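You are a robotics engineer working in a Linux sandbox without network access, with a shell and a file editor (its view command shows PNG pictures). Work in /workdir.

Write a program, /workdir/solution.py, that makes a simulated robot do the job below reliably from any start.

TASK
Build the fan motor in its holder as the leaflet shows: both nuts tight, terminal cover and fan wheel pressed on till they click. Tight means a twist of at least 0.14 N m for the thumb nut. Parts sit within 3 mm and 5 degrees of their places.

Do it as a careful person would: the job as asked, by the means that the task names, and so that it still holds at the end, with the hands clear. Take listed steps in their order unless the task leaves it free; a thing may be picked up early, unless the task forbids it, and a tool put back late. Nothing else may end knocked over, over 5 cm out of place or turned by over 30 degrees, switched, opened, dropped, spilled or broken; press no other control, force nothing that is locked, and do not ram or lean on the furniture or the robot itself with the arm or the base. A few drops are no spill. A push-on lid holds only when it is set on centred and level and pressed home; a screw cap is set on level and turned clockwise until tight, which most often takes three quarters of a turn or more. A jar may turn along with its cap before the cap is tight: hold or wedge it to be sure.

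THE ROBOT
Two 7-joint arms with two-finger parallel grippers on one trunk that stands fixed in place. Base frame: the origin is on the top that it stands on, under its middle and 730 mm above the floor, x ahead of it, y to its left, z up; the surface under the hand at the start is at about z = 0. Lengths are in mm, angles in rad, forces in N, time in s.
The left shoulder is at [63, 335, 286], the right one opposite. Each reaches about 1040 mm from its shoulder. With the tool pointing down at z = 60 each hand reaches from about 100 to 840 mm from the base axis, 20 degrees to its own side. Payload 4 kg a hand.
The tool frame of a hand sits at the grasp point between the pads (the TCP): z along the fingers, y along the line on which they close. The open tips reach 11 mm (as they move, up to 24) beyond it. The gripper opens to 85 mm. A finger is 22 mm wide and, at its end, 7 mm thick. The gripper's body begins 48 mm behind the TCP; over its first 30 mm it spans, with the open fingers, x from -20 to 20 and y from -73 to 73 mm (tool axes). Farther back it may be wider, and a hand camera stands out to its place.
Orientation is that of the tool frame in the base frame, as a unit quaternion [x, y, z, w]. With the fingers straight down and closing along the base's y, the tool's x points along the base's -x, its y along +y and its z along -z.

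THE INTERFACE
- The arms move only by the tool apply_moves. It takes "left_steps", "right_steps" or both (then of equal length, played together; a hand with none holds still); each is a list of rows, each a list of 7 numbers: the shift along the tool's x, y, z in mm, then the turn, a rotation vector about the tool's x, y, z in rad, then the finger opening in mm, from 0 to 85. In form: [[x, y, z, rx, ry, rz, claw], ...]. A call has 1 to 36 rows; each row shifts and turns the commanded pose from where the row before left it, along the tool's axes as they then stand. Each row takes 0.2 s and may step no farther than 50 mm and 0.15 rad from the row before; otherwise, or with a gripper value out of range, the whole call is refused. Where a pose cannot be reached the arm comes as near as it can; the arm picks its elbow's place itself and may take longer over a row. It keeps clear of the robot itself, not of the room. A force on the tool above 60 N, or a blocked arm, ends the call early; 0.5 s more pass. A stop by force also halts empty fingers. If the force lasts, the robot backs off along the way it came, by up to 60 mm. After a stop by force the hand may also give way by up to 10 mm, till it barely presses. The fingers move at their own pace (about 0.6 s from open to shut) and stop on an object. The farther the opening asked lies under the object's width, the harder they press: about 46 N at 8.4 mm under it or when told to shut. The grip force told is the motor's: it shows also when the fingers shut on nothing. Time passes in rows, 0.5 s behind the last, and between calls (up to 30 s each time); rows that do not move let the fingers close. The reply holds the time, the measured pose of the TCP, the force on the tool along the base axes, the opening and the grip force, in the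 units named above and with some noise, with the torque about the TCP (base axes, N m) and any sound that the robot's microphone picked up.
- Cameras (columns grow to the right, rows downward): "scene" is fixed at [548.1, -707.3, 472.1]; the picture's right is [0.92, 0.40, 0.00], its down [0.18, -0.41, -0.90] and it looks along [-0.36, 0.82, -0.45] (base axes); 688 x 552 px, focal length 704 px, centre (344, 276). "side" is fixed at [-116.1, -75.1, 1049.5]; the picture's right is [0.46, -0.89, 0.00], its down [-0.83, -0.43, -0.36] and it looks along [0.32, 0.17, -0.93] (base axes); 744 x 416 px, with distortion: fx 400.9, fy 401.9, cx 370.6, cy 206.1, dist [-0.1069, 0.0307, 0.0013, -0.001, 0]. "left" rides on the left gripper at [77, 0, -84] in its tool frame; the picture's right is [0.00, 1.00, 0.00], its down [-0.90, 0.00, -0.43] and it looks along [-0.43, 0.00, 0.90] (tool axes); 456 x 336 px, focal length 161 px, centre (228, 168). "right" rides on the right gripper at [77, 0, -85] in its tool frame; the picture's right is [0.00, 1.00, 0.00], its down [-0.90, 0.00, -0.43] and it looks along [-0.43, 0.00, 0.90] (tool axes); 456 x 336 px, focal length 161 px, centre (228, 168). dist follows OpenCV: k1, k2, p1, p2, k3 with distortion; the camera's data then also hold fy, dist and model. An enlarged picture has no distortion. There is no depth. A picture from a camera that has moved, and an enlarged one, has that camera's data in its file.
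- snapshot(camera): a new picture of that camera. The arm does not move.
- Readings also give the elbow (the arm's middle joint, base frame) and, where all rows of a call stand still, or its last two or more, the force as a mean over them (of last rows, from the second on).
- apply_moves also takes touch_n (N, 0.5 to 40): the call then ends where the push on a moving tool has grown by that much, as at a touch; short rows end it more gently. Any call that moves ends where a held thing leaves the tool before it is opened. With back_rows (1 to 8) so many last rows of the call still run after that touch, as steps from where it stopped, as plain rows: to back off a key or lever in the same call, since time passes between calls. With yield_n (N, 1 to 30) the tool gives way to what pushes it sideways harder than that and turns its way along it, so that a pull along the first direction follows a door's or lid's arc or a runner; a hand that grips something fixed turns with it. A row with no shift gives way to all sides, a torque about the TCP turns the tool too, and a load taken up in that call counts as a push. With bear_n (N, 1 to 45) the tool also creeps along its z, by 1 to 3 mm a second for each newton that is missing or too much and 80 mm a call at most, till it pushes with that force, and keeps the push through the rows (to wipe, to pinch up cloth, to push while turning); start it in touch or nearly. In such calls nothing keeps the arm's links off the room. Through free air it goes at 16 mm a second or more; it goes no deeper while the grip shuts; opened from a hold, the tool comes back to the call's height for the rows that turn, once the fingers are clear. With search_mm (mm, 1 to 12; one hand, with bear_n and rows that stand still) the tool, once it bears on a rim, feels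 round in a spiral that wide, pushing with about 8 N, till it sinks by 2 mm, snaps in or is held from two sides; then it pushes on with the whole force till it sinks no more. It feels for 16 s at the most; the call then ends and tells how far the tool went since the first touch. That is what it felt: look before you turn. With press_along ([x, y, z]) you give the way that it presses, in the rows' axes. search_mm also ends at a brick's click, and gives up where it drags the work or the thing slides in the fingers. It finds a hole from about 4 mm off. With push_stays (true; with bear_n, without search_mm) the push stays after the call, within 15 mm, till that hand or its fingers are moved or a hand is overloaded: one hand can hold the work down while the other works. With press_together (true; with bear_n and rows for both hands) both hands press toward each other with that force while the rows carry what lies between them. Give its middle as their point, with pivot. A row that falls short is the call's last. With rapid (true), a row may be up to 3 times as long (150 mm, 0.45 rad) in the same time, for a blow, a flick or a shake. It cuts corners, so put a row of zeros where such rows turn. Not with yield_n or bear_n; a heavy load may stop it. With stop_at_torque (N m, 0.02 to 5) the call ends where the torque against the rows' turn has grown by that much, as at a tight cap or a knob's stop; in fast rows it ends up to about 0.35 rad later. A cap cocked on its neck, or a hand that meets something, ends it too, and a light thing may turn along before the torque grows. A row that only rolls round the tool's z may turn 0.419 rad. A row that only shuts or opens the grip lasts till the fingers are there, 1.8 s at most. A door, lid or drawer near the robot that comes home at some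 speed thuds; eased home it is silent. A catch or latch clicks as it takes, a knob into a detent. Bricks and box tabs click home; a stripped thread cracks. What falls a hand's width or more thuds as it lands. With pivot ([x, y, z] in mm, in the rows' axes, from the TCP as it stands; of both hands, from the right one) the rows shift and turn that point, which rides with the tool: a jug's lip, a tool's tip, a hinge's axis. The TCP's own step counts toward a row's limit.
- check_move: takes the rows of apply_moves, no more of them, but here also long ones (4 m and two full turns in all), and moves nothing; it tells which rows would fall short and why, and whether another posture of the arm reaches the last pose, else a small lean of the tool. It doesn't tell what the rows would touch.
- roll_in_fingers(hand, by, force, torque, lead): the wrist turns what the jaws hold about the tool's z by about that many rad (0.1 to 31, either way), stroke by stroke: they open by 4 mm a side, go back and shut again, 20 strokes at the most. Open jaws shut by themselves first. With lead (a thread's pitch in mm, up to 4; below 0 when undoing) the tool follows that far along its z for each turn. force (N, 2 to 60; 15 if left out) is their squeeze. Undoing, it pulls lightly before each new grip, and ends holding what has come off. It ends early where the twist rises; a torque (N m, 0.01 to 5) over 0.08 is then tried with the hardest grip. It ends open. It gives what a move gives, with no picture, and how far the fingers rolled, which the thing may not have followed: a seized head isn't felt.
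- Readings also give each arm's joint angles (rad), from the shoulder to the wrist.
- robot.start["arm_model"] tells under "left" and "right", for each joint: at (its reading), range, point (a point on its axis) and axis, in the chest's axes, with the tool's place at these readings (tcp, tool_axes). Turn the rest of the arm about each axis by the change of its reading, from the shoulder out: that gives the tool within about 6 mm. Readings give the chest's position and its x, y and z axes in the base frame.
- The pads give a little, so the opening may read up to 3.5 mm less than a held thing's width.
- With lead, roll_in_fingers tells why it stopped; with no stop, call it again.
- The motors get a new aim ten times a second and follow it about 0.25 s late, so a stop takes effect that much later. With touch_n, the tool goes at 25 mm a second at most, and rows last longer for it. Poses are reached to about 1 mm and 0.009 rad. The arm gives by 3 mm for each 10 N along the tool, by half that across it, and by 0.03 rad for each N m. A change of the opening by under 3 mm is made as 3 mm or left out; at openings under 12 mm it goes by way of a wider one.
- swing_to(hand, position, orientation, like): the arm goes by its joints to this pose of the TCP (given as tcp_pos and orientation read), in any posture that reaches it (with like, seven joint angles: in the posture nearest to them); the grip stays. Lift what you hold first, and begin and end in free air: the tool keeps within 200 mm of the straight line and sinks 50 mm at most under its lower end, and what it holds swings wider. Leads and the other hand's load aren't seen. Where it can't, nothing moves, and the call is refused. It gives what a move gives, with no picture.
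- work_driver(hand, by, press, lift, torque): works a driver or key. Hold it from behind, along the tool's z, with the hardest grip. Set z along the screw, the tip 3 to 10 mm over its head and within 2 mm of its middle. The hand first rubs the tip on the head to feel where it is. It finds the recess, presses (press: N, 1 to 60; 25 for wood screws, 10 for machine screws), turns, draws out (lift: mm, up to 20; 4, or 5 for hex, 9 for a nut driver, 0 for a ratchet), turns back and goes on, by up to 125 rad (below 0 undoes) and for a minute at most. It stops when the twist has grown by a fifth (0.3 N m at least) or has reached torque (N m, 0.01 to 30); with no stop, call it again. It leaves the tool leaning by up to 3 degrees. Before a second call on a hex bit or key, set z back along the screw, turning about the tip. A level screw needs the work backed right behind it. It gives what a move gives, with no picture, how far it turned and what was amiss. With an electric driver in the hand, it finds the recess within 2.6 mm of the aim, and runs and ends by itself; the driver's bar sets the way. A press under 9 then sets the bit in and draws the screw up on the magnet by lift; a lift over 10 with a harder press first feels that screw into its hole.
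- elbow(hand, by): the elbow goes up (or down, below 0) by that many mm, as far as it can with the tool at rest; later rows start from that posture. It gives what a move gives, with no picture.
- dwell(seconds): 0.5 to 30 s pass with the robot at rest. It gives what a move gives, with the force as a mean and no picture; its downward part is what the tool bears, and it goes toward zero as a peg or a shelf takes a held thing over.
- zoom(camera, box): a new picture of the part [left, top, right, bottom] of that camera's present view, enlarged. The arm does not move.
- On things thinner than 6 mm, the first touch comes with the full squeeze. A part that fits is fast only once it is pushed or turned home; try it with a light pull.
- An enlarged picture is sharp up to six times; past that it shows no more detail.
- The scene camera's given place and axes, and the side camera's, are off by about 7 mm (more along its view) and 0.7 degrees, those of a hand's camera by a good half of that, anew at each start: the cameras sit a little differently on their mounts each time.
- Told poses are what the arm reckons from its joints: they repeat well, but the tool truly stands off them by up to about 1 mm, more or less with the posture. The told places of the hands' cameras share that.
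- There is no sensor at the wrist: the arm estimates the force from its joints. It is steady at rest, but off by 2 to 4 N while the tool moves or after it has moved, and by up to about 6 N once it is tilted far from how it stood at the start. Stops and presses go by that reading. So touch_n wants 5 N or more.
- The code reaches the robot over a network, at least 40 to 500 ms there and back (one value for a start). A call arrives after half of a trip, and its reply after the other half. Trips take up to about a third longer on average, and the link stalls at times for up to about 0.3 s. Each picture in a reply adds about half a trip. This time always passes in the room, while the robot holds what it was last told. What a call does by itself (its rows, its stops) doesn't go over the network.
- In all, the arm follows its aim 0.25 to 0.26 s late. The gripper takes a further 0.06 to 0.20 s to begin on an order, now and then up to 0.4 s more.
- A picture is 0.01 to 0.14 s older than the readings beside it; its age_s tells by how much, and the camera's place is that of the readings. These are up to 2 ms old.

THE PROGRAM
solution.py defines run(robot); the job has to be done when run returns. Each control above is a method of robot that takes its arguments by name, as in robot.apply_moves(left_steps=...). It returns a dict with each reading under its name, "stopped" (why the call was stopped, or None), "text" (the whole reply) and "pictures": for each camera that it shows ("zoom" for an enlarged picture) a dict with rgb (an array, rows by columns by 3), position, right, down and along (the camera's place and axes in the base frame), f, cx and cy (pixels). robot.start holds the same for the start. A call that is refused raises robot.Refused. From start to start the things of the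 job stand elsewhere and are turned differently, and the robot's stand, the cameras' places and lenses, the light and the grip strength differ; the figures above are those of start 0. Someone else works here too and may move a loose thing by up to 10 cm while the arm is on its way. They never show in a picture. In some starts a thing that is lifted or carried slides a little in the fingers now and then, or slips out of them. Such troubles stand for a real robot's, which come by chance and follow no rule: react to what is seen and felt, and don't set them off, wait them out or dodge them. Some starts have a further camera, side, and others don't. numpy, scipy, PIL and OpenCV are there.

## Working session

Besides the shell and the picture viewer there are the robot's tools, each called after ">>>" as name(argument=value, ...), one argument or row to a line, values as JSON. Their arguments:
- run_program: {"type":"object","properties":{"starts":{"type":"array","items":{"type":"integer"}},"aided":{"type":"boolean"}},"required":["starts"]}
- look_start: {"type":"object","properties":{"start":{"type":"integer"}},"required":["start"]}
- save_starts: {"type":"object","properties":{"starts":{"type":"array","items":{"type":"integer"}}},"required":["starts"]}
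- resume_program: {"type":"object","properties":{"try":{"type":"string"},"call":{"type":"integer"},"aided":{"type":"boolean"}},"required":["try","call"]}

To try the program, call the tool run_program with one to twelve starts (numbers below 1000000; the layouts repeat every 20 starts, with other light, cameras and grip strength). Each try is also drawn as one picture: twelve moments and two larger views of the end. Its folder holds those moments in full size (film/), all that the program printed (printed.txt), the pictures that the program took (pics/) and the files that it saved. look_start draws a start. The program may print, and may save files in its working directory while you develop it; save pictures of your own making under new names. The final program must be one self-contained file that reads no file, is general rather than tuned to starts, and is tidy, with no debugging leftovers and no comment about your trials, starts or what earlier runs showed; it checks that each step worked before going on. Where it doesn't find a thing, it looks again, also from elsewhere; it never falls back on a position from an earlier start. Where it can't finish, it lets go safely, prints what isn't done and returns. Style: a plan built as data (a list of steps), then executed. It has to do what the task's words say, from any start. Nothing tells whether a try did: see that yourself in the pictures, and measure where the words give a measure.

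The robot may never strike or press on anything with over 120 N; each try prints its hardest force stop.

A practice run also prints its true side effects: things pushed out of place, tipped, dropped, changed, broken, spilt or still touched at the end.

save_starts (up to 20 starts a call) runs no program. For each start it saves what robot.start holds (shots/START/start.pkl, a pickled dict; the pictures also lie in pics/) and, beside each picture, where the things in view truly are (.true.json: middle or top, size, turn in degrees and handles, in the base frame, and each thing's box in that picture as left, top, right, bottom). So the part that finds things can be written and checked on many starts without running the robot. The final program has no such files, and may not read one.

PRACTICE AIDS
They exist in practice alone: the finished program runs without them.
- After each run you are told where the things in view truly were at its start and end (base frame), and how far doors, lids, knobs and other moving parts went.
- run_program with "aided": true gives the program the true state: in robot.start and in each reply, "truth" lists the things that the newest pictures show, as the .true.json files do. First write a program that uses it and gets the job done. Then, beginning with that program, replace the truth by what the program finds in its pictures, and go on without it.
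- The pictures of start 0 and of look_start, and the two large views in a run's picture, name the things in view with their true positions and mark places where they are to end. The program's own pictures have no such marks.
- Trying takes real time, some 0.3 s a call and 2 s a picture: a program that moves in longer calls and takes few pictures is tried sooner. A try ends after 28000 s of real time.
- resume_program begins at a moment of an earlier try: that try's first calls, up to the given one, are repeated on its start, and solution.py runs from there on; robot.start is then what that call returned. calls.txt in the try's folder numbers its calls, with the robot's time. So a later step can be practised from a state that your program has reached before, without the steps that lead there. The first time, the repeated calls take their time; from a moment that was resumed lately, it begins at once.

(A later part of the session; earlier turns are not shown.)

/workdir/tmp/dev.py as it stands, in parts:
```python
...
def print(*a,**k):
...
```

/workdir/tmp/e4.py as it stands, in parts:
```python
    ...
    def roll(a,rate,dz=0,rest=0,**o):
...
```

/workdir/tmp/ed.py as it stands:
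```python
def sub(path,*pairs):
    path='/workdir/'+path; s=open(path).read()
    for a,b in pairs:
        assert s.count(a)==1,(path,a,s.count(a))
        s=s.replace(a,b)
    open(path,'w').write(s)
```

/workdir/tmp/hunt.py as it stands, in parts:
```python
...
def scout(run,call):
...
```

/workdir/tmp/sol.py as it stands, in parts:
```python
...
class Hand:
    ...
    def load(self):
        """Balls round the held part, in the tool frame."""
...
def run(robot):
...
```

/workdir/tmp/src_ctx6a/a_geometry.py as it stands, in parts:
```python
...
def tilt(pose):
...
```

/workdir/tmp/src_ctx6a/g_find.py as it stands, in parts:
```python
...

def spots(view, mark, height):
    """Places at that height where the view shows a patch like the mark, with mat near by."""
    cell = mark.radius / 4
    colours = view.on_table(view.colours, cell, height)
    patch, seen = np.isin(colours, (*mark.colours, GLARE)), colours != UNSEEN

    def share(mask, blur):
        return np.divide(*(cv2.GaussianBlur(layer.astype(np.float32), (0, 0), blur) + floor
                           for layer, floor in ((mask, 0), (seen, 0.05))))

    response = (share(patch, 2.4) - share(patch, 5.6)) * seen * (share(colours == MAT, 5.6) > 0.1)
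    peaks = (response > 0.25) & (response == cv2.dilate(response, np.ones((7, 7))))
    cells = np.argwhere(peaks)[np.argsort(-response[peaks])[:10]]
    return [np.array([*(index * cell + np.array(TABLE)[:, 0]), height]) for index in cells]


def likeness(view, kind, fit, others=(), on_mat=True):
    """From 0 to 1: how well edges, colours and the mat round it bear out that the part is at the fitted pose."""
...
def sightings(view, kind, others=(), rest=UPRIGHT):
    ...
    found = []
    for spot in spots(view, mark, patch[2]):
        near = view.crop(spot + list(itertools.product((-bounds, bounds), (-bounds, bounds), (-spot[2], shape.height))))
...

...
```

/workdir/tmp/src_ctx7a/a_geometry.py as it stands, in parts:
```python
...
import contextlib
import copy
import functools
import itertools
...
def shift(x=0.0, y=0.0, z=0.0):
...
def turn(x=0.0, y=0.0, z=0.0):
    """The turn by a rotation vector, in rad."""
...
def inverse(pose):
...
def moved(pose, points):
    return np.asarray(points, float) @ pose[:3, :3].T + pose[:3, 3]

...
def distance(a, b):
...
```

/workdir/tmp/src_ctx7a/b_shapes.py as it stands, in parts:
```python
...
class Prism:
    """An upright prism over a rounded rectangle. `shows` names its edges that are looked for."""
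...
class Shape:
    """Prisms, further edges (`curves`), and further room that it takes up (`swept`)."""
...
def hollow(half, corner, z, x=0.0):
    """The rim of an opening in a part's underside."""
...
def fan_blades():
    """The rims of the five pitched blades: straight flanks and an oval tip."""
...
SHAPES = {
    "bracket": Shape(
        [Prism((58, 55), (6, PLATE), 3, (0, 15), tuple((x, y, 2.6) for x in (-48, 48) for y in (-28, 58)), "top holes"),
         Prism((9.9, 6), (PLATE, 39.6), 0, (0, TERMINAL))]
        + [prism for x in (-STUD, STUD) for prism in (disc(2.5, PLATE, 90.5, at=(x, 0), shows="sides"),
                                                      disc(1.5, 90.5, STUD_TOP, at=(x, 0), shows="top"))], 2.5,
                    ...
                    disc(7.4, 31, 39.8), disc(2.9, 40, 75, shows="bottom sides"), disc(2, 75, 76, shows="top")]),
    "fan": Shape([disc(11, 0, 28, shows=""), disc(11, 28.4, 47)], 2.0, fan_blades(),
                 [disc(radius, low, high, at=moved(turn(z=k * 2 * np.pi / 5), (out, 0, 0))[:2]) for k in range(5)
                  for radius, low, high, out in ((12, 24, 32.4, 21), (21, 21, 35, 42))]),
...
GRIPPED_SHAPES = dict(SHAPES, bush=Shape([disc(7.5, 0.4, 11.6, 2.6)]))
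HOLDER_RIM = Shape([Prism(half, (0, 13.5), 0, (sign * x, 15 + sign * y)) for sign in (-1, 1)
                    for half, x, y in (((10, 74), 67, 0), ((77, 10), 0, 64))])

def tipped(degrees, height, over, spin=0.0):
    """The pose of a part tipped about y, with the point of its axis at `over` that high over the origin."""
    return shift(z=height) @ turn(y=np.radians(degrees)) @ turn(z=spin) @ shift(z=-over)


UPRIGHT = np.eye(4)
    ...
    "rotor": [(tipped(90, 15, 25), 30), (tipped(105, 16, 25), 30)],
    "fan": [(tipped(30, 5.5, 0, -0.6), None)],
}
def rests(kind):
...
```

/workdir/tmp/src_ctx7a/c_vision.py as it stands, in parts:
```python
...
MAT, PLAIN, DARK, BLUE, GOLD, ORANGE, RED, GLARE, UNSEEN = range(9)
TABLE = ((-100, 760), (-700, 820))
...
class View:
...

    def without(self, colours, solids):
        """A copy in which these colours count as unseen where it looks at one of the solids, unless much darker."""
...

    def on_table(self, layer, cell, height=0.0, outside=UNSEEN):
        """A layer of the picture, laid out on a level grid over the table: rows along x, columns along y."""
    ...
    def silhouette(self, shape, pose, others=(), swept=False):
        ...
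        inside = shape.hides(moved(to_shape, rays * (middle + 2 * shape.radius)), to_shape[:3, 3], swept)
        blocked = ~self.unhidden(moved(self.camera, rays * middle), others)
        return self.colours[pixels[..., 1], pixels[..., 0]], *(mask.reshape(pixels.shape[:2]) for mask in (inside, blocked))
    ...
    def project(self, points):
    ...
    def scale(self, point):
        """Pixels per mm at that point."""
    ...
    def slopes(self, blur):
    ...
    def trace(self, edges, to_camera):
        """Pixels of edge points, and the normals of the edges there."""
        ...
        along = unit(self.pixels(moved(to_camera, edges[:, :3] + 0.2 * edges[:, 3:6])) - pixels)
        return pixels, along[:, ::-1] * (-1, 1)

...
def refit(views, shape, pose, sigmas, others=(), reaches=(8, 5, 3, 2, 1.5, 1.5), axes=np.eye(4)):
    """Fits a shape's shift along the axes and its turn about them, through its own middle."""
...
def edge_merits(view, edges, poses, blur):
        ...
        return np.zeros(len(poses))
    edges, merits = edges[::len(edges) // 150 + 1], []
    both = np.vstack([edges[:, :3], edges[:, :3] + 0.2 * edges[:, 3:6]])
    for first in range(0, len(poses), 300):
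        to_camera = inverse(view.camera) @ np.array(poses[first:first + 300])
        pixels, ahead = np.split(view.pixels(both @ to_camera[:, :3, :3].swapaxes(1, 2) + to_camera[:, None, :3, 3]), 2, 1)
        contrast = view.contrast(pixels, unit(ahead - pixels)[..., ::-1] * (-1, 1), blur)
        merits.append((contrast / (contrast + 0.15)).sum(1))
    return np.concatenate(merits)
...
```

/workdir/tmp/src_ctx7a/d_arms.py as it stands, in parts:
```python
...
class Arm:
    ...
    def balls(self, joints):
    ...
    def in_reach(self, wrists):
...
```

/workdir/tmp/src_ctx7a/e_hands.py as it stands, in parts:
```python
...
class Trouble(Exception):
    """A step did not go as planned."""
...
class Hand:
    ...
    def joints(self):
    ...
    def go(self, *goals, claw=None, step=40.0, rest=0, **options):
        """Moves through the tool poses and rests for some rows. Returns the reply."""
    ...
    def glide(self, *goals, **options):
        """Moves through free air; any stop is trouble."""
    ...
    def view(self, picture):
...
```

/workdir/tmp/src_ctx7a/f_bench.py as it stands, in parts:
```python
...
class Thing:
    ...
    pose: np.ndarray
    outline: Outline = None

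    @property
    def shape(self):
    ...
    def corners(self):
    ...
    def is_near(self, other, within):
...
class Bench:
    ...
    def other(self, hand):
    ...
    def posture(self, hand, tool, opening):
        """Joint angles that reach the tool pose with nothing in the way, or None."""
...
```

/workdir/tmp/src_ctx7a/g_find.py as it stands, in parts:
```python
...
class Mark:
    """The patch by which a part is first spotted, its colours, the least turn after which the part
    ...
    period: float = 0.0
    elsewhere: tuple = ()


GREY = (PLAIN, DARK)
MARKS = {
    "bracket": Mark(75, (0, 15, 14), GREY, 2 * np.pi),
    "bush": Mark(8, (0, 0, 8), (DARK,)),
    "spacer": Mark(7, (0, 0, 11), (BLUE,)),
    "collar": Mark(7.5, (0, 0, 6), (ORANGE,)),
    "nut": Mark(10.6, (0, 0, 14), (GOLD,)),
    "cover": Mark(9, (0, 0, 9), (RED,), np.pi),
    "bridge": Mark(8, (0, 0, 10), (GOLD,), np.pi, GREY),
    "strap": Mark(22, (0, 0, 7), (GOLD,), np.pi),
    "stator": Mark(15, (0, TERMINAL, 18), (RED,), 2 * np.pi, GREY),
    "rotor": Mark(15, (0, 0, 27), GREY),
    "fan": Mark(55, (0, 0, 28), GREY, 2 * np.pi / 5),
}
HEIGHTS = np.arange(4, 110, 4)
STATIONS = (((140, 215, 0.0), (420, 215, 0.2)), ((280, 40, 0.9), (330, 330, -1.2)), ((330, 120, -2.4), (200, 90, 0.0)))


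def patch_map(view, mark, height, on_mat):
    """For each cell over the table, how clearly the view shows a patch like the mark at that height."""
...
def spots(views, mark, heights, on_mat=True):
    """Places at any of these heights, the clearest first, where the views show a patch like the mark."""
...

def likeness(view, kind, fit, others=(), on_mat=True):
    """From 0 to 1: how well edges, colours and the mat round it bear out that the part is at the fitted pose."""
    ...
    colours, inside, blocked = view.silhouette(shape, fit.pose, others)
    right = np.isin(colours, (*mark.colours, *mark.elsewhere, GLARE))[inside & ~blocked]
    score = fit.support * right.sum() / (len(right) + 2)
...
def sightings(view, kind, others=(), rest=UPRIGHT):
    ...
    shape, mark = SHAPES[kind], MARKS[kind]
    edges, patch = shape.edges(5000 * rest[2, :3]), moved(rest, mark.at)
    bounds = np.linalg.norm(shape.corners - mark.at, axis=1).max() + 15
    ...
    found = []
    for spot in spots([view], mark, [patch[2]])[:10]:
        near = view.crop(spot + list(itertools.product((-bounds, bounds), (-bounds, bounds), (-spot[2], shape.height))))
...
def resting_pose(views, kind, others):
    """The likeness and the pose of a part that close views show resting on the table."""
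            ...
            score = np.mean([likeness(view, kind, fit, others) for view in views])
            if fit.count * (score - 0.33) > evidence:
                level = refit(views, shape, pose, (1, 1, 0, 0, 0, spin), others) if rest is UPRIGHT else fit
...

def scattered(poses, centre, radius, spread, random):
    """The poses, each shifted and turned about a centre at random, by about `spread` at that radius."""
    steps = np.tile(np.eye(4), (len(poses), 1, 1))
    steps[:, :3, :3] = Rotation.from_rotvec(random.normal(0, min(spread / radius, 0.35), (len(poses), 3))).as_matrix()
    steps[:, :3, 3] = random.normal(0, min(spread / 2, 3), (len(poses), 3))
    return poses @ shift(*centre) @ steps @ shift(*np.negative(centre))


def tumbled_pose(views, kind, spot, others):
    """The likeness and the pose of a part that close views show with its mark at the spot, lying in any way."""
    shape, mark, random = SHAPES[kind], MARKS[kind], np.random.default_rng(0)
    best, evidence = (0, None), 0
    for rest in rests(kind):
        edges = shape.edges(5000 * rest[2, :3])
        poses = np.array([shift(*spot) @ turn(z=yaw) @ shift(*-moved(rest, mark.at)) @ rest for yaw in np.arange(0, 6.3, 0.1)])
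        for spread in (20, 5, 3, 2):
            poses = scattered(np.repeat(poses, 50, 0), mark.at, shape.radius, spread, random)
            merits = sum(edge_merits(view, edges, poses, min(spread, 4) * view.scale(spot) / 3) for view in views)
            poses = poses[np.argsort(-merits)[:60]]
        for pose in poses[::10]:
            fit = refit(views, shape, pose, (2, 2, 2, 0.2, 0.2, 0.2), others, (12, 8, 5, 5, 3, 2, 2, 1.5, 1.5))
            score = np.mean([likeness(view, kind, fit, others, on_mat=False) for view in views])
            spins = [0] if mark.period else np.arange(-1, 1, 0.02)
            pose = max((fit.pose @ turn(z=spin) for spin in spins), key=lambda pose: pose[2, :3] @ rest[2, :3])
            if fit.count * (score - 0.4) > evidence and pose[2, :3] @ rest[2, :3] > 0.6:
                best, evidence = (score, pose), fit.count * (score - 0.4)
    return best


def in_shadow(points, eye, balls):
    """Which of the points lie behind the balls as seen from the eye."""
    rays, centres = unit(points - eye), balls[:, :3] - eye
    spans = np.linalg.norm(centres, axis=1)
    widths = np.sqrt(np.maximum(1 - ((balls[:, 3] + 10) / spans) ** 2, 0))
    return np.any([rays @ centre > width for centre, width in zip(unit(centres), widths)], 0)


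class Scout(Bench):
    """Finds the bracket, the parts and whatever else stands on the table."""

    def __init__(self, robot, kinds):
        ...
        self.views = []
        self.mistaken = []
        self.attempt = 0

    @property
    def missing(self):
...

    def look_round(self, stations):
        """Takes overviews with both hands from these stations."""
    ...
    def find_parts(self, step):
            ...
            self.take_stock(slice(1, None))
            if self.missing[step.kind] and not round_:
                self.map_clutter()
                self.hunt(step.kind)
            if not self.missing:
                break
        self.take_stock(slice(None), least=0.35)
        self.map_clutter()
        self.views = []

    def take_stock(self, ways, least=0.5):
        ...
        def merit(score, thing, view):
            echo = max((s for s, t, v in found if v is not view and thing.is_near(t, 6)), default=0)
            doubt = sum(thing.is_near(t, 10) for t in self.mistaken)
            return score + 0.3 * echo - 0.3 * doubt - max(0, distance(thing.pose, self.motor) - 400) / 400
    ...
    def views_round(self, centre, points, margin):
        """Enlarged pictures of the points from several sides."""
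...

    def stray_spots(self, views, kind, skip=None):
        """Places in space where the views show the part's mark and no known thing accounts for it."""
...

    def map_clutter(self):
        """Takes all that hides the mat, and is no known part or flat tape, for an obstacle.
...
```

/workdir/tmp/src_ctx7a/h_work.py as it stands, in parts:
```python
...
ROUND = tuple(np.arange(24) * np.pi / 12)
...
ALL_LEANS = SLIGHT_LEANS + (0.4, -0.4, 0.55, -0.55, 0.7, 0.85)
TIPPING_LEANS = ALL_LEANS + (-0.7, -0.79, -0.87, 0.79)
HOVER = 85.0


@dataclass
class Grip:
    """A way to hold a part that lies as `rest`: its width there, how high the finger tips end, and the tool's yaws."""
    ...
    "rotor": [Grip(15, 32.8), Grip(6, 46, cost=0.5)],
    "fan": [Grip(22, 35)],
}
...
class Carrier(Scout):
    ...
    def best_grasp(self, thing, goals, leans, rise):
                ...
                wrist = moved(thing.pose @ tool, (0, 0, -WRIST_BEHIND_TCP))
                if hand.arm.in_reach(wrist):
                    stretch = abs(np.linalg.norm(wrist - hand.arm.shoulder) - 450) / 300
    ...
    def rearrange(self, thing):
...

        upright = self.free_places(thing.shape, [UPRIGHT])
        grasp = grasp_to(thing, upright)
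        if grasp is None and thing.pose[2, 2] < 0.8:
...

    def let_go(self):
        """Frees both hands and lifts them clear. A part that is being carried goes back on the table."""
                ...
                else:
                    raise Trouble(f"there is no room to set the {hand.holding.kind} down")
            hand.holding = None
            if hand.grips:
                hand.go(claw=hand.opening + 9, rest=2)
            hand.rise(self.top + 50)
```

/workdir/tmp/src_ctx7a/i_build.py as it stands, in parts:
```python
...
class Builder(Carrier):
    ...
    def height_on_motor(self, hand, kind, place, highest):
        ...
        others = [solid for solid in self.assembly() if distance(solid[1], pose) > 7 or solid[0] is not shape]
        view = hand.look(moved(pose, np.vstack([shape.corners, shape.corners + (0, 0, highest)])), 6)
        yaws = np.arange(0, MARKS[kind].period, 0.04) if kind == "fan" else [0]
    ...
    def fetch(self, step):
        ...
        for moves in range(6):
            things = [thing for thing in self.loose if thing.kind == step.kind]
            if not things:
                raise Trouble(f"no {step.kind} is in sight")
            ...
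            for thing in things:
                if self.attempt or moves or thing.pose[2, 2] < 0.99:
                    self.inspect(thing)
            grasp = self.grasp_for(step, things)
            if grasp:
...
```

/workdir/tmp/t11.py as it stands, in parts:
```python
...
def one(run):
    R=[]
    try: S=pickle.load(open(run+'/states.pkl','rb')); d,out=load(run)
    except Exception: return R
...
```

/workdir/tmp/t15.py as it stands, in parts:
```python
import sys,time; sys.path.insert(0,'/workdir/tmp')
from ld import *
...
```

```bash
cd /workdir && cat > tmp/e1.py <<'E'
import sys,re; sys.path.insert(0,'/workdir/tmp')
from ed import sub
def cut(path,a,b,new):
    p='/workdir/'+path; s=open(p).read(); i=s.index(a); j=s.index(b,i); open(p,'w').write(s[:i]+new+s[j:])
sub('src/b_shapes.py',
 ('''2.0, fan_blades(),
''','''2.0,
                 fan_blades() + [hollow((radius, radius), radius, 0) for radius in (3.2, 10.7)],
'''),
 ('''    "fan": [(tipped(30, 5.5, 0, -0.6), None)],''','''    "fan": [(tipped(30, 5.5, 0, -0.6), None), (tipped(180, 47, 0), None)],'''))
cut('src/b_shapes.py','HOLDER_RIM =','\n\n\ndef tipped','''HOLDER = Shape([Prism((75, 72), (0, 8), 0, (0, 15), shows="top bottom"), Prism((66, 63), (8, 13.5), 0, (0, 15), shows="top")])''')
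cut('src/c_vision.py','    def without(','    def on_table','')
sub('src/a_geometry.py',('import copy\n',''))
sub('src/f_bench.py',('''    outline: Outline = None
''','''    outline: Outline = None
    inspected: bool = False
'''))
sub('src/g_find.py',
 ('''HEIGHTS = np.arange(4, 110, 4)
''',''),
 ('''"rotor": Mark(15, (0, 0, 27), GREY),''','''"rotor": Mark(15, (0, 0, 27), GREY, 0, (MAT,)),'''),
 ('''patch = shape.edges(5000 * rest[2, :3]), moved(rest, mark.at)''','''patch = shape.edges(5000 * rest[2, :3]), moved(rest, mark.at)'''),
 ('''    for spot in spots([view], mark, [patch[2]])[:10]:''','''    for spot in spots(view, mark, patch[2]):'''),
 ('''        self.mistaken = []
''','''        self.mistaken = []
        self.falls = []
'''),
 ('''thing.is_near(t, 10) for t in self.mistaken''','''thing.is_near(t, 30) for t in self.mistaken'''),
 ('''            if self.missing[step.kind] and not round_:
                self.map_clutter()
                self.hunt(step.kind)
''','''            self.map_clutter()
            for thing in self.lying(step.kind):
                if not thing.inspected and not self.inspect(thing):
                    self.loose.remove(thing)
                    self.map_clutter()
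            if self.missing[step.kind] and not round_:
                self.hunt(step.kind)
'''),
 ('''    def look_round(self''','''    def lying(self, kind):
        return [thing for thing in self.loose if thing.kind == kind]

    def look_round(self'''))
cut('src/g_find.py','def patch_map','def likeness','''def spots(view, mark, height):
    """Places at that height, the clearest first, where the view shows a patch like the mark with mat round it."""
    cell = mark.radius / 4
    colours = view.on_table(view.colours, cell, height)
    patch, seen = np.isin(colours, (*mark.colours, GLARE)), colours != UNSEEN

    def share(mask, blur):
        return np.divide(*(cv2.GaussianBlur(layer.astype(np.float32), (0, 0), blur) + floor
                           for layer, floor in ((mask, 0), (seen, 0.05))))

    response = (share(patch, 2.4) - share(patch, 5.6)) * seen * (share(colours == MAT, 5.6) > 0.1)
    peaks = (response > 0.25) & (response == ndimage.maximum_filter(response, 7))
    cells = np.argwhere(peaks)[np.argsort(-response[peaks])[:10]]
    return [np.array([*(at * cell + np.array(TABLE)[:, 0]), height]) for at in cells]


''')
cut('src/g_find.py','def scattered','def in_shadow','''def scattered(poses, centre, radius, spread, random):
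    """The poses, each shifted and turned about a centre at random, by about `spread` at that radius."""
    steps = np.tile(np.eye(4), (len(poses), 1, 1))
    steps[:, :3, :3] = Rotation.from_rotvec(random.normal(0, min(spread / radius, 0.35), (len(poses), 3))).as_matrix()
    steps[:, :3, 3] = random.normal(0, min(spread / 2, 3), (len(poses), 3))
    return poses @ shift(*centre) @ steps @ shift(*np.negative(centre))


def clearance(points, solids):
    """How far the points lie from the table and the solids; below zero inside one of them."""
    return np.min([points[..., 2]] + [shape.distance(moved(inverse(pose), points)) for shape, pose in solids], 0)


def likely_poses(views, kind, rest, seeds, solids, random):
    """A few poses, from a swarm that starts with the part's mark at the seeds, that suit the stray edges."""
    shape, mark = SHAPES[kind], MARKS[kind]
    edges = shape.edges(5000 * rest[2, :3])
    ways = np.array([turn(z=yaw) @ shift(*-moved(rest, mark.at)) @ rest for yaw in np.arange(0, 6.3, 0.1)])
    poses = random.choice(ways, len(seeds))
    poses[:, :3, 3] += seeds
    for copies, spread, blur, samples, cell, kept in ((1, 14, 3.3, 30, 8, 300), (30, 6, 2, 60, 8, 100),
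                                                      (60, 4, 1.3, 100, 8, 30), (100, 2, 0.7, 150, 25, 4)):
        if len(poses):
            poses = scattered(np.repeat(poses, copies, 0), mark.at, shape.radius, spread, random)
            poses = poses[np.argsort(-sum(view.merits(edges[::len(edges) // samples + 1], poses, blur) for view in views))]
            firsts = np.unique((poses @ (*mark.at, 1))[:, :3] // cell, axis=0, return_index=True)[1]
            poses = poses[np.sort(firsts)[:3 * kept]]
            hulls = (poses @ shape.balls[::3].T).swapaxes(1, 2)[..., :3]
            poses = poses[clearance(hulls, solids).min(1) > -3 - 1.5 * blur][:kept]
    return poses


def tumbled_pose(views, kind, centre, reach, solids):
    """The likeness and the pose of a part that lies in any way, on the table or the solids, within reach of a point."""
    shape, mark, random = SHAPES[kind], MARKS[kind], np.random.default_rng(0)
    strays = [StrayEdges(view, centre, solids) for view in views]
    seeds = centre + random.uniform(-reach, reach, (4000 * reach, 3))
    gaps = clearance(seeds, solids)
    seeds = seeds[(gaps > 1) & (gaps < max(mark.at[2], 10) + 4)]
    best, evidence = (0, None), 0
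    for rest in rests(kind) + [tipped(40, 0, 0)]:
        for pose in likely_poses(strays, kind, rest, seeds, solids, random):
            fit = refit(views, shape, pose, (2, 2, 2, 0.2, 0.2, 0.2), solids, (8, 5, 5, 3, 2, 2, 1.5, 1.5))
            score = np.mean([likeness(view, kind, fit, solids, on_mat=False) for view in views])
            pose = fit.pose if mark.period else fit.pose @ turn(z=np.arctan2(-fit.pose[2, 1], -fit.pose[2, 0]))
            sunk = clearance(moved(pose, shape.balls[:, :3]), solids).min() < -5
            if fit.count * (score - 0.45) > evidence and not sunk:
                best, evidence = (score, pose), fit.count * (score - 0.45)
    return best


''')
cut('src/g_find.py','    def stray_spots','    def map_clutter','''    def search(self, views, kind, centre, reach, skip=None):
        solids = self.solids(skip) + [(HOLDER, self.motor)]
        near = [(shape, pose) for shape, pose in solids if distance(pose, shift(*centre)) < shape.radius + reach + 120]
        return tumbled_pose(views, kind, centre, reach, near) if len(views) > 1 else (0, None)

    def inspect(self, thing):
        """Looks closely how a part lies, on the table or else on or against something. Returns whether it is there."""
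        views = self.views_round(thing.middle, thing.corners, 25)
        found = [resting_pose(views, thing.kind, self.solids(thing))]
        if found[0][0] < 0.55:
            found.append(self.search(views, thing.kind, moved(thing.pose, MARKS[thing.kind].at), 20, thing))
        _, pose = max(found, key=lambda entry: entry[0])
        if pose is None:
            self.mistaken.append(thing)
        else:
            thing.pose, thing.inspected = pose, True
        return thing.inspected

    def hunt(self, kind):
        """Looks for a part that may have fallen onto the motor, or onto something near where it left the hand."""
        for spot in (moved(self.motor, (0, 15, 0)), *self.falls[-1:]):
            box = spot + list(itertools.product((-65, 65), (-65, 65), (0, 90)))
            _, pose = self.search(self.views_round(spot + (0, 0, 80), box, 15), kind, spot + (0, 0, 50), 100)
            if pose is not None:
                return self.loose.append(Thing(kind, pose))

''')
open('/workdir/src/c_vision.py','a').write('''

class StrayEdges:
    """The edges in a view that none of the solids accounts for, sorted into eight directions."""

    def __init__(self, view, centre, solids):
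        self.view, self.scale = view, view.scale(centre)
        unknown = np.ones(view.size[::-1], bool)
        for shape, pose in solids:
            edges = view.edges(shape, pose, [other for other in solids if other[1] is not pose])
            unknown[tuple(np.rint(view.project(moved(pose, edges[:, :3]))).astype(int).T[::-1])] = False
        stray = ndimage.distance_transform_edt(unknown) > 1.6 * self.scale
        dx, dy = view.slopes(0.8)
        steps = np.dstack([np.sqrt(((dx * np.cos(angle) + dy * np.sin(angle)) ** 2).mean(-1))
                           for angle in np.arange(8) * np.pi / 8]).astype(np.float32)
        steps = np.maximum(steps - 1.2 * np.roll(steps, 4, 2) - 0.02, 0) * stray[..., None]
        self.strengths = steps / (steps + 0.08)

    def merits(self, edges, poses, blur):
        """For each of the poses, how well it lays the edge points within `blur` mm of stray edges."""
        reach = round(blur * self.scale)
        near = cv2.dilate(self.strengths, cv2.getStructuringElement(cv2.MORPH_ELLIPSE, (2 * reach + 1,) * 2))
        near, merits = cv2.GaussianBlur(near, (0, 0), reach / 2 + 0.3), []
        for batch in np.array_split(poses, len(poses) // 1000 + 1):
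            pixels, normals = self.view.trace(edges, inverse(self.view.camera) @ batch)
            columns, rows = np.rint(pixels).astype(int).clip(0, self.view.size - 1).T
            ways = np.rint(np.arctan2(*normals.T[::-1]) * 8 / np.pi).astype(int) % 8
            merits.append(near[rows, columns, ways].mean(0))
        return np.concatenate(merits)
''')
sub('src/a_geometry.py',('''    return np.asarray(points, float) @ pose[:3, :3].T + pose[:3, 3]''','''    """The points as a pose, or each of a stack of poses, places them."""
    if pose.ndim > 2:
        return points @ pose[:, :3, :3].swapaxes(1, 2) + pose[:, None, :3, 3]
    return np.asarray(points, float) @ pose[:3, :3].T + pose[:3, 3]'''))
sub('src/c_vision.py',('return pixels, along[:, ::-1] * (-1, 1)','return pixels, along[..., ::-1] * (-1, 1)'))
cut('src/c_vision.py','    edges, merits = edges[::len','        merits.append((contrast','''    edges, merits = edges[::len(edges) // 150 + 1], []
    for first in range(0, len(poses), 300):
        contrast = view.contrast(*view.trace(edges, inverse(view.camera) @ np.array(poses[first:first + 300])), blur)
''')
sub('src/g_find.py',('''            hulls = (poses @ shape.balls[::3].T).swapaxes(1, 2)[..., :3]
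            poses = poses[clearance(hulls, solids).min(1) > -3 - 1.5 * blur][:kept]''','''            poses = poses[clearance(moved(poses, shape.balls[::3, :3]), solids).min(1) > -3 - 1.5 * blur][:kept]'''))
sub('src/h_work.py',
 ('''"fan": [Grip(22, 35)],''','''"fan": [Grip(22, 35), Grip(22, 35, rest=rests("fan")[-1])],'''),
 ('if hand.arm.in_reach(wrist):','if wrist[2] > 0 and hand.arm.in_reach(wrist):'),
 ('''HOVER = 85.0
''','''HOVER = 85.0
HANDOVER = shift(420, 0, 270)
'''),
 ('''        upright = self.free_places(thing.shape, [UPRIGHT])
''','''        if thing.kind == "fan" and thing.pose[2, 2] < 0:
            return self.turn_over(thing)
        upright = self.free_places(thing.shape, [UPRIGHT])
'''),
 ('''    def let_go(self):''','''    def turn_over(self, thing):
        """Takes a part that stands on its head by the foot, and passes it to the other hand to be set down."""
        grasp = self.best_grasp(thing, lambda tool: [thing.pose], ALL_LEANS, HOVER)
        if grasp is None:
            raise Trouble(f"the {thing.kind} is out of reach")
        self.pick(grasp)
        giver, taker, grip = grasp.hand, self.other(grasp.hand), GRIPS[thing.kind][0]

        def bring(hand, tools, move):
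            options = [(tool, self.posture(hand, tool, hand.opening)) for tool in tools]
            options = [option for option in options if option[1] is not None]
            if not options:
                raise Trouble(f"the {thing.kind} cannot be passed over")
            move(hand, *min(options, key=lambda option: abs(option[1][6] - hand.joints[6])))

        level = HANDOVER @ turn(x=giver.sign * np.pi / 2)
        bring(giver, [level @ turn(z=yaw) @ inverse(giver.holding.pose) for yaw in ROUND], self.travel)
        taker.go(claw=grip.opening + 8, rest=1)
        pose = giver.tool @ giver.holding.pose
        bring(taker, [pose @ grip.tool(yaw, 0) @ shift(z=-70) for yaw in ROUND], self.follow)
        taker.glide(taker.aim @ shift(z=70), step=5, rest=1, touch_n=10)
        taker.go(claw=grip.width - grip.squeeze, rest=3)
        taker.holding, giver.holding = Thing(thing.kind, inverse(taker.tool) @ pose), None
        giver.go(claw=grip.opening + 8, rest=2)
        giver.glide(giver.aim @ shift(z=-70), step=10)
        self.let_go()

    def let_go(self):'''),
 ('''                    raise Trouble(f"there is no room to set the {hand.holding.kind} down")
''','''                    raise Trouble(f"there is no room to set the {hand.holding.kind} down")
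            elif hand.holding:
                self.falls.append(hand.tool[:3, 3] * (1, 1, 0))
'''))
sub('src/i_build.py',
 ('''            things = [thing for thing in self.loose if thing.kind == step.kind]
''','''            things = self.lying(step.kind)
'''),
 ('''                if self.attempt or moves or thing.pose[2, 2] < 0.99:
                    self.inspect(thing)
''','''                doubtful = self.attempt or moves or thing.pose[2, 2] < 0.99
                if doubtful and not thing.inspected and not self.inspect(thing):
                    raise Trouble(f"the {thing.kind} is not where it was seen")
'''),
 ('''shape.corners + (0, 0, highest)])), 6)''','''shape.corners + (0, 0, highest)])), max(6, 50 - shape.radius))'''))
E
python tmp/e1.py && python build.py >/dev/null && cat > tmp/t19.py <<'E'
from t15 import *
import os
def one(k):
    B,views,kind,tr=setup(C[k]); t=time.time(); l,p=B.search(views,kind,moved(B.motor,(0,15,50)),100)
    return '%d %s %.0fs '%(k,kind,time.time()-t)+('none' if p is None else 'l%.2f e%.0f t%.0f'%(l,np.linalg.norm(moved(p,SHAPES[kind].middle)-tr),np.degrees(tilt(p))))
if __name__=='__main__':
    with mp.Pool(2) as p: print(' | '.join(p.imap(one,[int(x) for x in sys.argv[1:]] or range(len(C)))))
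E
cd tmp; python t19.py
```

```text
0 bush 3s l0.76 e62 t7 | 1 bush 6s l0.73 e126 t2 | 2 bush 6s l0.75 e126 t2 | 3 bush 6s l0.81 e3 t6 | 4 bridge 11s l0.85 e2 t127 | 5 bridge 10s l0.86 e2 t127 | 6 bridge 10s l0.91 e1 t0 | 7 stator 7s l0.87 e1 t24 | 8 rotor 17s l0.80 e1 t37 | 9 stator 8s l0.88 e1 t27 | 10 rotor 16s none | 11 collar 9s l0.88 e1 t1 | 12 collar 9s none | 13 strap 13s l0.91 e2 t165 | 14 nut 15s l0.84 e1 t8 | 15 cover 14s l0.77 e1 t2 | 16 fan 19s l0.69 e7 t27 | 17 fan 18s l0.69 e5 t179
```

```bash
cd /workdir && cat > tmp/e2.py <<'E'
import sys; sys.path.insert(0,'/workdir/tmp')
from ed import sub
sub('src/g_find.py',('''    seeds = seeds[(gaps > 1) & (gaps < max(mark.at[2], 10) + 4)]
''','''    hits = sum(np.isin(view.colours_at(seeds), mark.all_colours) for view in views)
    seeds = seeds[(gaps > 1) & (gaps < max(mark.at[2], 10) + 4) & (hits > 1)]
    seeds = random.choice(seeds, 600 * reach) if len(seeds) else seeds
'''),
('''    elsewhere: tuple = ()
''','''    elsewhere: tuple = ()

    @property
    def all_colours(self):
        return self.colours + self.elsewhere
'''),
('(*mark.colours, *mark.elsewhere, GLARE)','mark.all_colours'),
('''    "bracket": Mark(75, (0, 15, 14), GREY, 2 * np.pi),''','''    "bracket": Mark(75, (0, 15, 14), GREY, 2 * np.pi),'''),
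('GREY = (PLAIN, DARK)\n','GREY = (PLAIN, DARK, GLARE)\nBRASS = (GOLD, GLARE)\n'),
('(0, 0, 14), (GOLD,))','(0, 0, 14), BRASS)'),('(0, 0, 10), (GOLD,),','(0, 0, 10), BRASS,'),('(0, 0, 7), (GOLD,),','(0, 0, 7), BRASS,'),
('np.isin(colours, (*mark.colours, GLARE))','np.isin(colours, mark.colours)'),
)
sub('src/c_vision.py',('''    def on_table(self''','''    def colours_at(self, points):
        return self.colours[tuple(np.rint(self.project(points)).astype(int).clip(0, self.size - 1).T[::-1])]

    def on_table(self'''))
E
python tmp/e2.py && python build.py >/dev/null && cd tmp && python t19.py 3 4 6 7 8 9 10 11 12 13 14 15 16 17; cd ..; python tmp/t11.py bush,spacer,collar,cover runs/022_* runs/025_* 2>&1 | cut -c1-150
```

```text
3 bush 8s l0.81 e3 t8 | 4 bridge 13s l0.86 e2 t127 | 6 bridge 11s l0.91 e1 t0 | 7 stator 7s l0.87 e1 t24 | 8 rotor 12s l0.80 e1 t35 | 9 stator 6s l0.50 e4 t8 | 10 rotor 12s none | 11 collar 8s l0.88 e1 t1 | 12 collar 9s l0.84 e1 t1 | 13 strap 13s l0.91 e2 t165 | 14 nut 14s l0.80 e1 t8 | 15 cover 14s l0.77 e1 t2 | 16 fan 14s l0.70 e7 t27 | 17 fan 13s l0.70 e6 t179
('bush', 0) 24 scale 1.9 min [0.   0.09 0.   0.09 0.   0.09] med [0.   0.17 0.   0.17 0.   0.17] max [0.1  0.25 0.1  0.25 0.1  0.25]
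('bush', 1) 44 scale 4.4 min [0.41 0.46 0.35 0.4  0.35 0.42] med [0.55 0.58 0.6  0.65 0.77 0.83] max [0.95 0.97 0.93 0.96 0.93 0.99]
('collar', 0) 14 scale 2.4 min [0.   0.38 0.   0.38 0.   0.38] med [0.   0.45 0.   0.45 0.   0.45] max [0.   0.72 0.   0.72 0.   0.72]
('collar', 1) 14 scale 5.2 min [0.16 0.22 0.33 0.43 0.32 0.44] med [0.75 0.78 0.79 0.82 0.76 0.8 ] max [0.88 0.89 0.85 0.88 0.87 0.89]
('cover', 0) 12 scale 2.1 min [0.12 0.28 0.12 0.28 0.12 0.28] med [0.22 0.47 0.22 0.47 0.22 0.47] max [0.57 0.72 0.57 0.72 0.57 0.72]
('cover', 1) 10 scale 5.2 min [0.55 0.56 0.5  0.5  0.36 0.37] med [0.73 0.75 0.85 0.86 0.91 0.92] max [0.94 0.94 0.97 0.97 1.   1.  ]
('spacer', 0) 33 scale 2.3 min [0.   0.14 0.   0.14 0.   0.14] med [0.   0.23 0.   0.23 0.   0.23] max [0.   0.38 0.   0.38 0.   0.38]
('spacer', 1) 30 scale 5.0 min [0.   0.23 0.   0.33 0.   0.33] med [0.78 0.81 0.81 0.85 0.82 0.87] max [0.88 0.95 0.86 0.93 0.87 0.91]
```

```bash
cd /workdir && cat > tmp/e3.py <<'E'
import sys; sys.path.insert(0,'/workdir/tmp')
from ed import sub
sub('src/g_find.py',('''np.unique((poses @ (*mark.at, 1))[:, :3] // cell, axis=0, return_index=True)[1]''','''np.unique(moved(poses, [mark.at, (0, 0, 0)]) // cell, axis=0, return_index=True)[1]'''))
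sub('src/c_vision.py',('moved(self.camera, rays * middle), others)','moved(self.camera, rays * (middle - 0.3 * shape.radius)), others)'))
E
python tmp/e3.py && python build.py >/dev/null && cat > tmp/t20.py <<'E'
# redo all recorded inspections
import sys,time; sys.path.insert(0,'/workdir/tmp')
from hunt import *
import sol, multiprocessing as mp
cv2.setNumThreads(1)
def one(run):
    d,out=load(run); S=pickle.load(open(run+'/states.pkl','rb')); R=[]; last=None
    for n,I in enumerate(S.get('insp',[])):
        B,_,st=scout(run,I['a']); na=1+len(B.fitted); B.mistaken=[]
        B.motor=I['others'][0][1]; B.loose=[Thing(k,p) for k,p in I['others'][na:]]
        vs=[view(o,S['lens'][o['side']=='right']) for o in out if I['a']<o['call']<=I['b']]
        B.views_round=lambda *a:vs; t=Thing(I['kind'],I['start']); B.loose.append(t); sc=[]
        if last is not None and t.is_near(last,3): continue
        last=Thing(t.kind,t.pose)
        rp,tp=sol.resting_pose,sol.tumbled_pose
        sol.resting_pose=lambda *a:(lambda r:(sc.append('r%.2f'%r[0]),r)[1])(rp(*a)); sol.tumbled_pose=lambda *a:(lambda r:(sc.append('t%.2f'%r[0]),r)[1])(tp(*a))
        try: ok=B.inspect(t)
        finally: sol.resting_pose,sol.tumbled_pose=rp,tp
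        name={'fan':'wheel'}.get(t.kind,t.kind)
        c=[np.array(x['centre']) for e in d['log'][max(I['a']-60,0):I['b']] for x in (e.get('reply',{}).get('truth') or []) if isinstance(x,dict) and name in x['name']]
        e=min([np.linalg.norm(x-t.middle) for x in c[-12:]],default=999)
        R.append(('%s:%d %s %s e%.0f t%.0f'%(run[-11:].replace('_start','/'),n,t.kind,''.join(sc),e,np.degrees(tilt(t.pose))),ok,e))
    return R
if __name__=='__main__':
    with mp.Pool(2) as p: R=sum(p.map(one,sys.argv[1:],1),[])
    for title,f in (('good',lambda ok,e:ok and e<6),('WRONG',lambda ok,e:ok and e>=6),('MISSED',lambda ok,e:not ok and e<20),('rejected',lambda ok,e:not ok and e>=20)):
        print(title,' | '.join(s if title!='good' else s.split(' ',1)[1] for s,ok,e in R if f(ok,e)))
E
cd tmp; python t19.py 3 4 7 8 9 12 14 15 16; cd ..; python tmp/t11.py cover,rotor,nut runs/022_* runs/025_* 2>&1 | cut -c1-150;  timeout 480 python tmp/t20.py runs/025_*
```

```text
3 bush 8s l0.79 e2 t5 | 4 bridge 12s l0.85 e2 t127 | 7 stator 7s l0.87 e1 t24 | 8 rotor 12s l0.80 e1 t37 | 9 stator 6s l0.88 e1 t27 | 12 collar 8s l0.84 e1 t1 | 14 nut 14s l0.84 e1 t8 | 15 cover 14s l0.59 e2 t105 | 16 fan 13s l0.70 e7 t27
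('cover', 0) 12 scale 2.1 min [0.12 0.28 0.12 0.28 0.12 0.28] med [0.22 0.47 0.22 0.47 0.22 0.47] max [0.45 0.72 0.45 0.72 0.45 0.72]
('cover', 1) 10 scale 5.2 min [0.55 0.56 0.5  0.5  0.36 0.37] med [0.73 0.75 0.85 0.86 0.92 0.92] max [0.94 0.94 0.97 0.97 1.   1.  ]
('nut', 0) 28 scale 2.5 min [0.   0.07 0.   0.07 0.   0.07] med [0.13 0.19 0.13 0.19 0.13 0.19] max [0.37 0.44 0.37 0.44 0.37 0.44]
('nut', 1) 26 scale 5.7 min [0.35 0.4  0.37 0.42 0.39 0.45] med [0.62 0.66 0.7  0.75 0.78 0.83] max [0.75 0.81 0.8  0.85 0.88 0.95]
('rotor', 0) 19 scale 2.0 min [0.3  0.39 0.3  0.39 0.3  0.39] med [0.36 0.44 0.36 0.44 0.36 0.44] max [0.45 0.53 0.45 0.53 0.45 0.53]
('rotor', 1) 17 scale 3.2 min [0.73 0.73 0.57 0.58 0.86 0.86] med [0.91 0.92 0.91 0.92 0.91 0.92] max [0.97 0.97 0.96 0.97 0.95 0.96]
good bush r0.82 e1 t0 | bush r0.85 e2 t0 | bush r0.00t0.88 e2 t1 | bridge r0.00t0.77 e1 t128 | bridge r0.00t0.48 e5 t52 | bridge r0.00t0.66 e2 t129 | bridge r0.00t0.86 e1 t1 | stator r0.00t0.88 e1 t24 | stator r0.00t0.90 e1 t24 | rotor r0.00t0.78 e1 t37 | rotor r0.00t0.79 e1 t37 | rotor r0.00t0.81 e1 t37 | stator r0.00t0.88 e1 t26 | stator r0.00t0.88 e1 t26 | rotor r0.59 e1 t105 | rotor r0.62 e1 t105 | rotor r0.61 e1 t105 | rotor r0.62 e1 t90 | rotor r0.84 e1 t0 | spacer r0.83 e1 t0 | collar r0.82 e1 t0 | cover r0.88 e0 t0 | fan r0.81 e6 t180 | fan r0.82 e2 t180 | nut r0.60 e2 t91 | nut r0.64 e2 t91 | nut r0.62 e2 t91 | nut r0.72 e2 t0 | bridge r0.75 e2 t0 | rotor r0.60 e2 t90 | rotor r0.82 e2 t0 | spacer r0.77 e2 t0 | spacer r0.78 e2 t0 | spacer r0.76 e1 t0 | bridge r0.82 e1 t0 | spacer r0.78 e2 t0 | stator r0.91 e1 t0 | collar r0.00t0.88 e1 t0 | collar r0.00t0.88 e1 t0 | strap r0.00t0.86 e1 t165 | strap r0.00t0.90 e1 t165 | strap r0.90 e1 t90 | strap r0.94 e2 t0 | nut r0.82 e1 t0 | nut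 r0.72 e1 t91 | nut r0.83 e1 t0 | nut r0.72 e1 t91 | nut r0.80 e1 t0 | nut r0.78 e2 t0 | nut r0.77 e1 t0 | stator r0.87 e1 t0 | strap r0.78 e1 t0 | nut r0.76 e2 t0 | nut r0.84 e1 t180 | nut r0.73 e1 t91 | nut r0.76 e1 t0 | nut r0.71 e1 t91 | nut r0.72 e2 t91 | nut r0.78 e1 t0 | stator r0.84 e1 t0 | spacer r0.82 e1 t0 | spacer r0.81 e1 t90 | spacer r0.83 e1 t0 | nut r0.74 e0 t0 | nut r0.00t0.61 e1 t3 | nut r0.75 e1 t0 | cover r0.00t0.51 e2 t10 | cover r0.00t0.80 e1 t1 | cover r0.83 e1 t90 | cover r0.82 e1 t0
WRONG 025/21:4 bridge r0.00t0.56 e161 t1 | 025/21:7 bridge r0.00t0.60 e161 t1 | 025/21:8 bridge r0.00t0.55 e161 t2 | 025/38:4 spacer r0.34t0.00 e155 t91 | 025/39:0 spacer r0.85 e70 t0 | 025/44:4 fan r0.58 e8 t179 | 025/44:5 fan r0.58 e8 t179 | 025/44:6 fan r0.54t0.65 e8 t179 | 025/44:7 fan r0.59 e8 t179
MISSED 025/43:13 cover r0.00t0.00 e0 t0
rejected 025/23:6 rotor r0.00t0.00 e79 t0 | 025/24:4 rotor r0.00t0.00 e239 t0 | 025/24:5 rotor r0.00t0.00 e173 t0 | 025/24:6 rotor r0.00t0.00 e204 t0 | 025/37:0 nut r0.00t0.00 e101 t0 | 025/38:6 spacer r0.00t0.00 e149 t90 | 025/39:2 spacer r0.00t0.00 e378 t90 | 025/39:3 spacer r0.00t0.00 e393 t90 | 025/40:2 spacer r0.00t0.00 e455 t90 | 025/40:3 spacer r0.00t0.00 e433 t90 | 025/43:6 nut r0.00t0.00 e320 t180 | 025/43:12 cover r0.00t0.00 e45 t0 | 025/44:2 fan r0.00t0.00 e62 t0 | 025/44:3 fan r0.00t0.00 e108 t0
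```

```bash
cd /workdir && cat > tmp/e4.py <<'E'
import sys; sys.path.insert(0,'/workdir/tmp')
from ed import sub
sub('src/g_find.py',('''            sunk = clearance(moved(pose, shape.balls[:, :3]), solids).min() < -5
            if fit.count * (score - 0.45) > evidence and not sunk:''','''            gaps = clearance(moved(pose, shape.balls[:, :3]), solids)
            if fit.count * (score - 0.45) > evidence and gaps.min() > -5 and gaps.mean() > 2:'''),
('if fit.count * (score - 0.33) > evidence:','if fit.count * (score - 0.33) > evidence and score > 0.42:'))
E
python tmp/e4.py && python build.py >/dev/null && cat > tmp/t21.py <<'E'
# every recorded height_on_motor picture at the new scale, labelled by truth
import sys; sys.path.insert(0,'/workdir/tmp')
from t11 import *
def one(run):
    S=pickle.load(open(run+'/states.pkl','rb')); d,out=load(run); R=[]; by=collections.defaultdict(list)
    for f in S['fits']:
        if f['who']=='height_on_motor': by[f['call']].append(f)
    for call,fs in by.items():
        f=fs[0]; kind=f['kind']; shape=SHAPES[kind]; o=[o for o in out if o['call']==call][0]; v=view(o); v.camera=f['camera']
        oth=[(SHAPES[k],p) for k,p in f['others']]; size=2*shape.radius
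        k=max(1,(np.ptp(shape.corners[:,1])+8+2*max(6,50-shape.radius))/(np.ptp(shape.corners[:,1])+8+12)); k=min(k,v.scale(f['pose'][:3,3])/3.0) if k>1.5 else k; v=small(v,max(k,1)); best=0
        for g in fs:
            for m in (shape,GRIPPED_SHAPES[kind])[:1+(kind=='bush')]:
                fit=refit([v],m,g['start'],(.4,.4,2,.01,.01,.02*bool(MARKS[kind].period)),oth); best=max(best,likeness(v,kind,fit,oth,on_mat=False))
        name={'fan':'wheel'}.get(kind,kind)
        c=[np.array(x['centre']) for e in d['log'][call-2:call] for x in (e.get('reply',{}).get('truth') or []) if isinstance(x,dict) and name in x['name']]
        if not any(e.get('reply',{}).get('truth') for e in d['log'][:50]): continue
        mid=moved(f['start'],shape.middle); R.append((kind,any(np.hypot(*(x-mid)[:2])<6 and abs(x-mid)[2]<14 for x in c),best))
    return R
if __name__=='__main__':
    with mp.Pool(2) as p: R=sum(p.map(one,sys.argv[2:],1),[])
    for kind in SHAPES:
        print(kind,'present',np.sort([b for k,p,b in R if k==kind and p])[:6],'absent',np.sort([b for k,p,b in R if k==kind and not p])[::-1][:5])
E
python tmp/t21.py x runs/022_* runs/024_* runs/025_*
```

```text
bracket present [] absent []
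bush present [0.49 0.64 0.66 0.67 0.68 0.68] absent [0.8  0.16 0.15 0.14 0.12]
spacer present [0.76 0.77 0.78 0.78 0.79 0.79] absent [0 0 0 0]
collar present [0.73 0.78 0.79 0.79 0.8  0.81] absent [0.02]
nut present [0.38 0.46 0.56 0.66 0.69 0.69] absent [0.82 0.79 0.72 0.31 0.26]
cover present [0.8  0.89 0.9  0.92 0.92 0.93] absent []
bridge present [0.8  0.82 0.82 0.85 0.85 0.86] absent [0.24 0.17]
strap present [0.89 0.9  0.9  0.9  0.91 0.91] absent []
stator present [0.86 0.88 0.89 0.91 0.91 0.92] absent [0.15]
rotor present [0.89 0.9  0.91 0.91 0.92 0.92] absent [0.25]
fan present [0.77 0.77 0.84 0.86] absent [0.8  0.76 0.73 0.71 0.04]
```

```bash
cd /workdir && sed -i 's/abs(x-mid)\[2\]<14 for x in c),best))/abs(x-mid)[2]<14 for x in c),best)); (best<.6 and R[-1][1] or best>.5 and not R[-1][1]) and print(run,call,kind,R[-1][1],round(best,2),len(c),mid.round())/' tmp/t21.py && python tmp/t21.py x runs/022_* runs/024_* runs/025_* | grep runs
```

```text
runs/022_start25 630 fan False 0.8 2 [236.  63. 113.]
runs/022_start29 600 bush True 0.49 4 [290.  90.  21.]
runs/025_start21 175 bush False 0.8 0 [290. 188.  20.]
runs/022_start31 467 fan False 0.73 2 [341. -38. 112.]
runs/022_start32 407 nut True 0.38 4 [338.  38. 100.]
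runs/022_start32 412 nut True 0.46 4 [338.  38. 103.]
runs/022_start32 488 nut False 0.82 0 [338.  39.  97.]
runs/022_start32 493 nut False 0.79 0 [337.  39.  95.]
runs/022_start32 530 nut False 0.72 0 [338.  38.  91.]
runs/022_start32 735 fan False 0.76 2 [341.  13. 112.]
runs/022_start35 636 fan False 0.71 2 [292.  62. 112.]
runs/025_start37 612 nut True 0.56 4 [339. -18.  96.]
```

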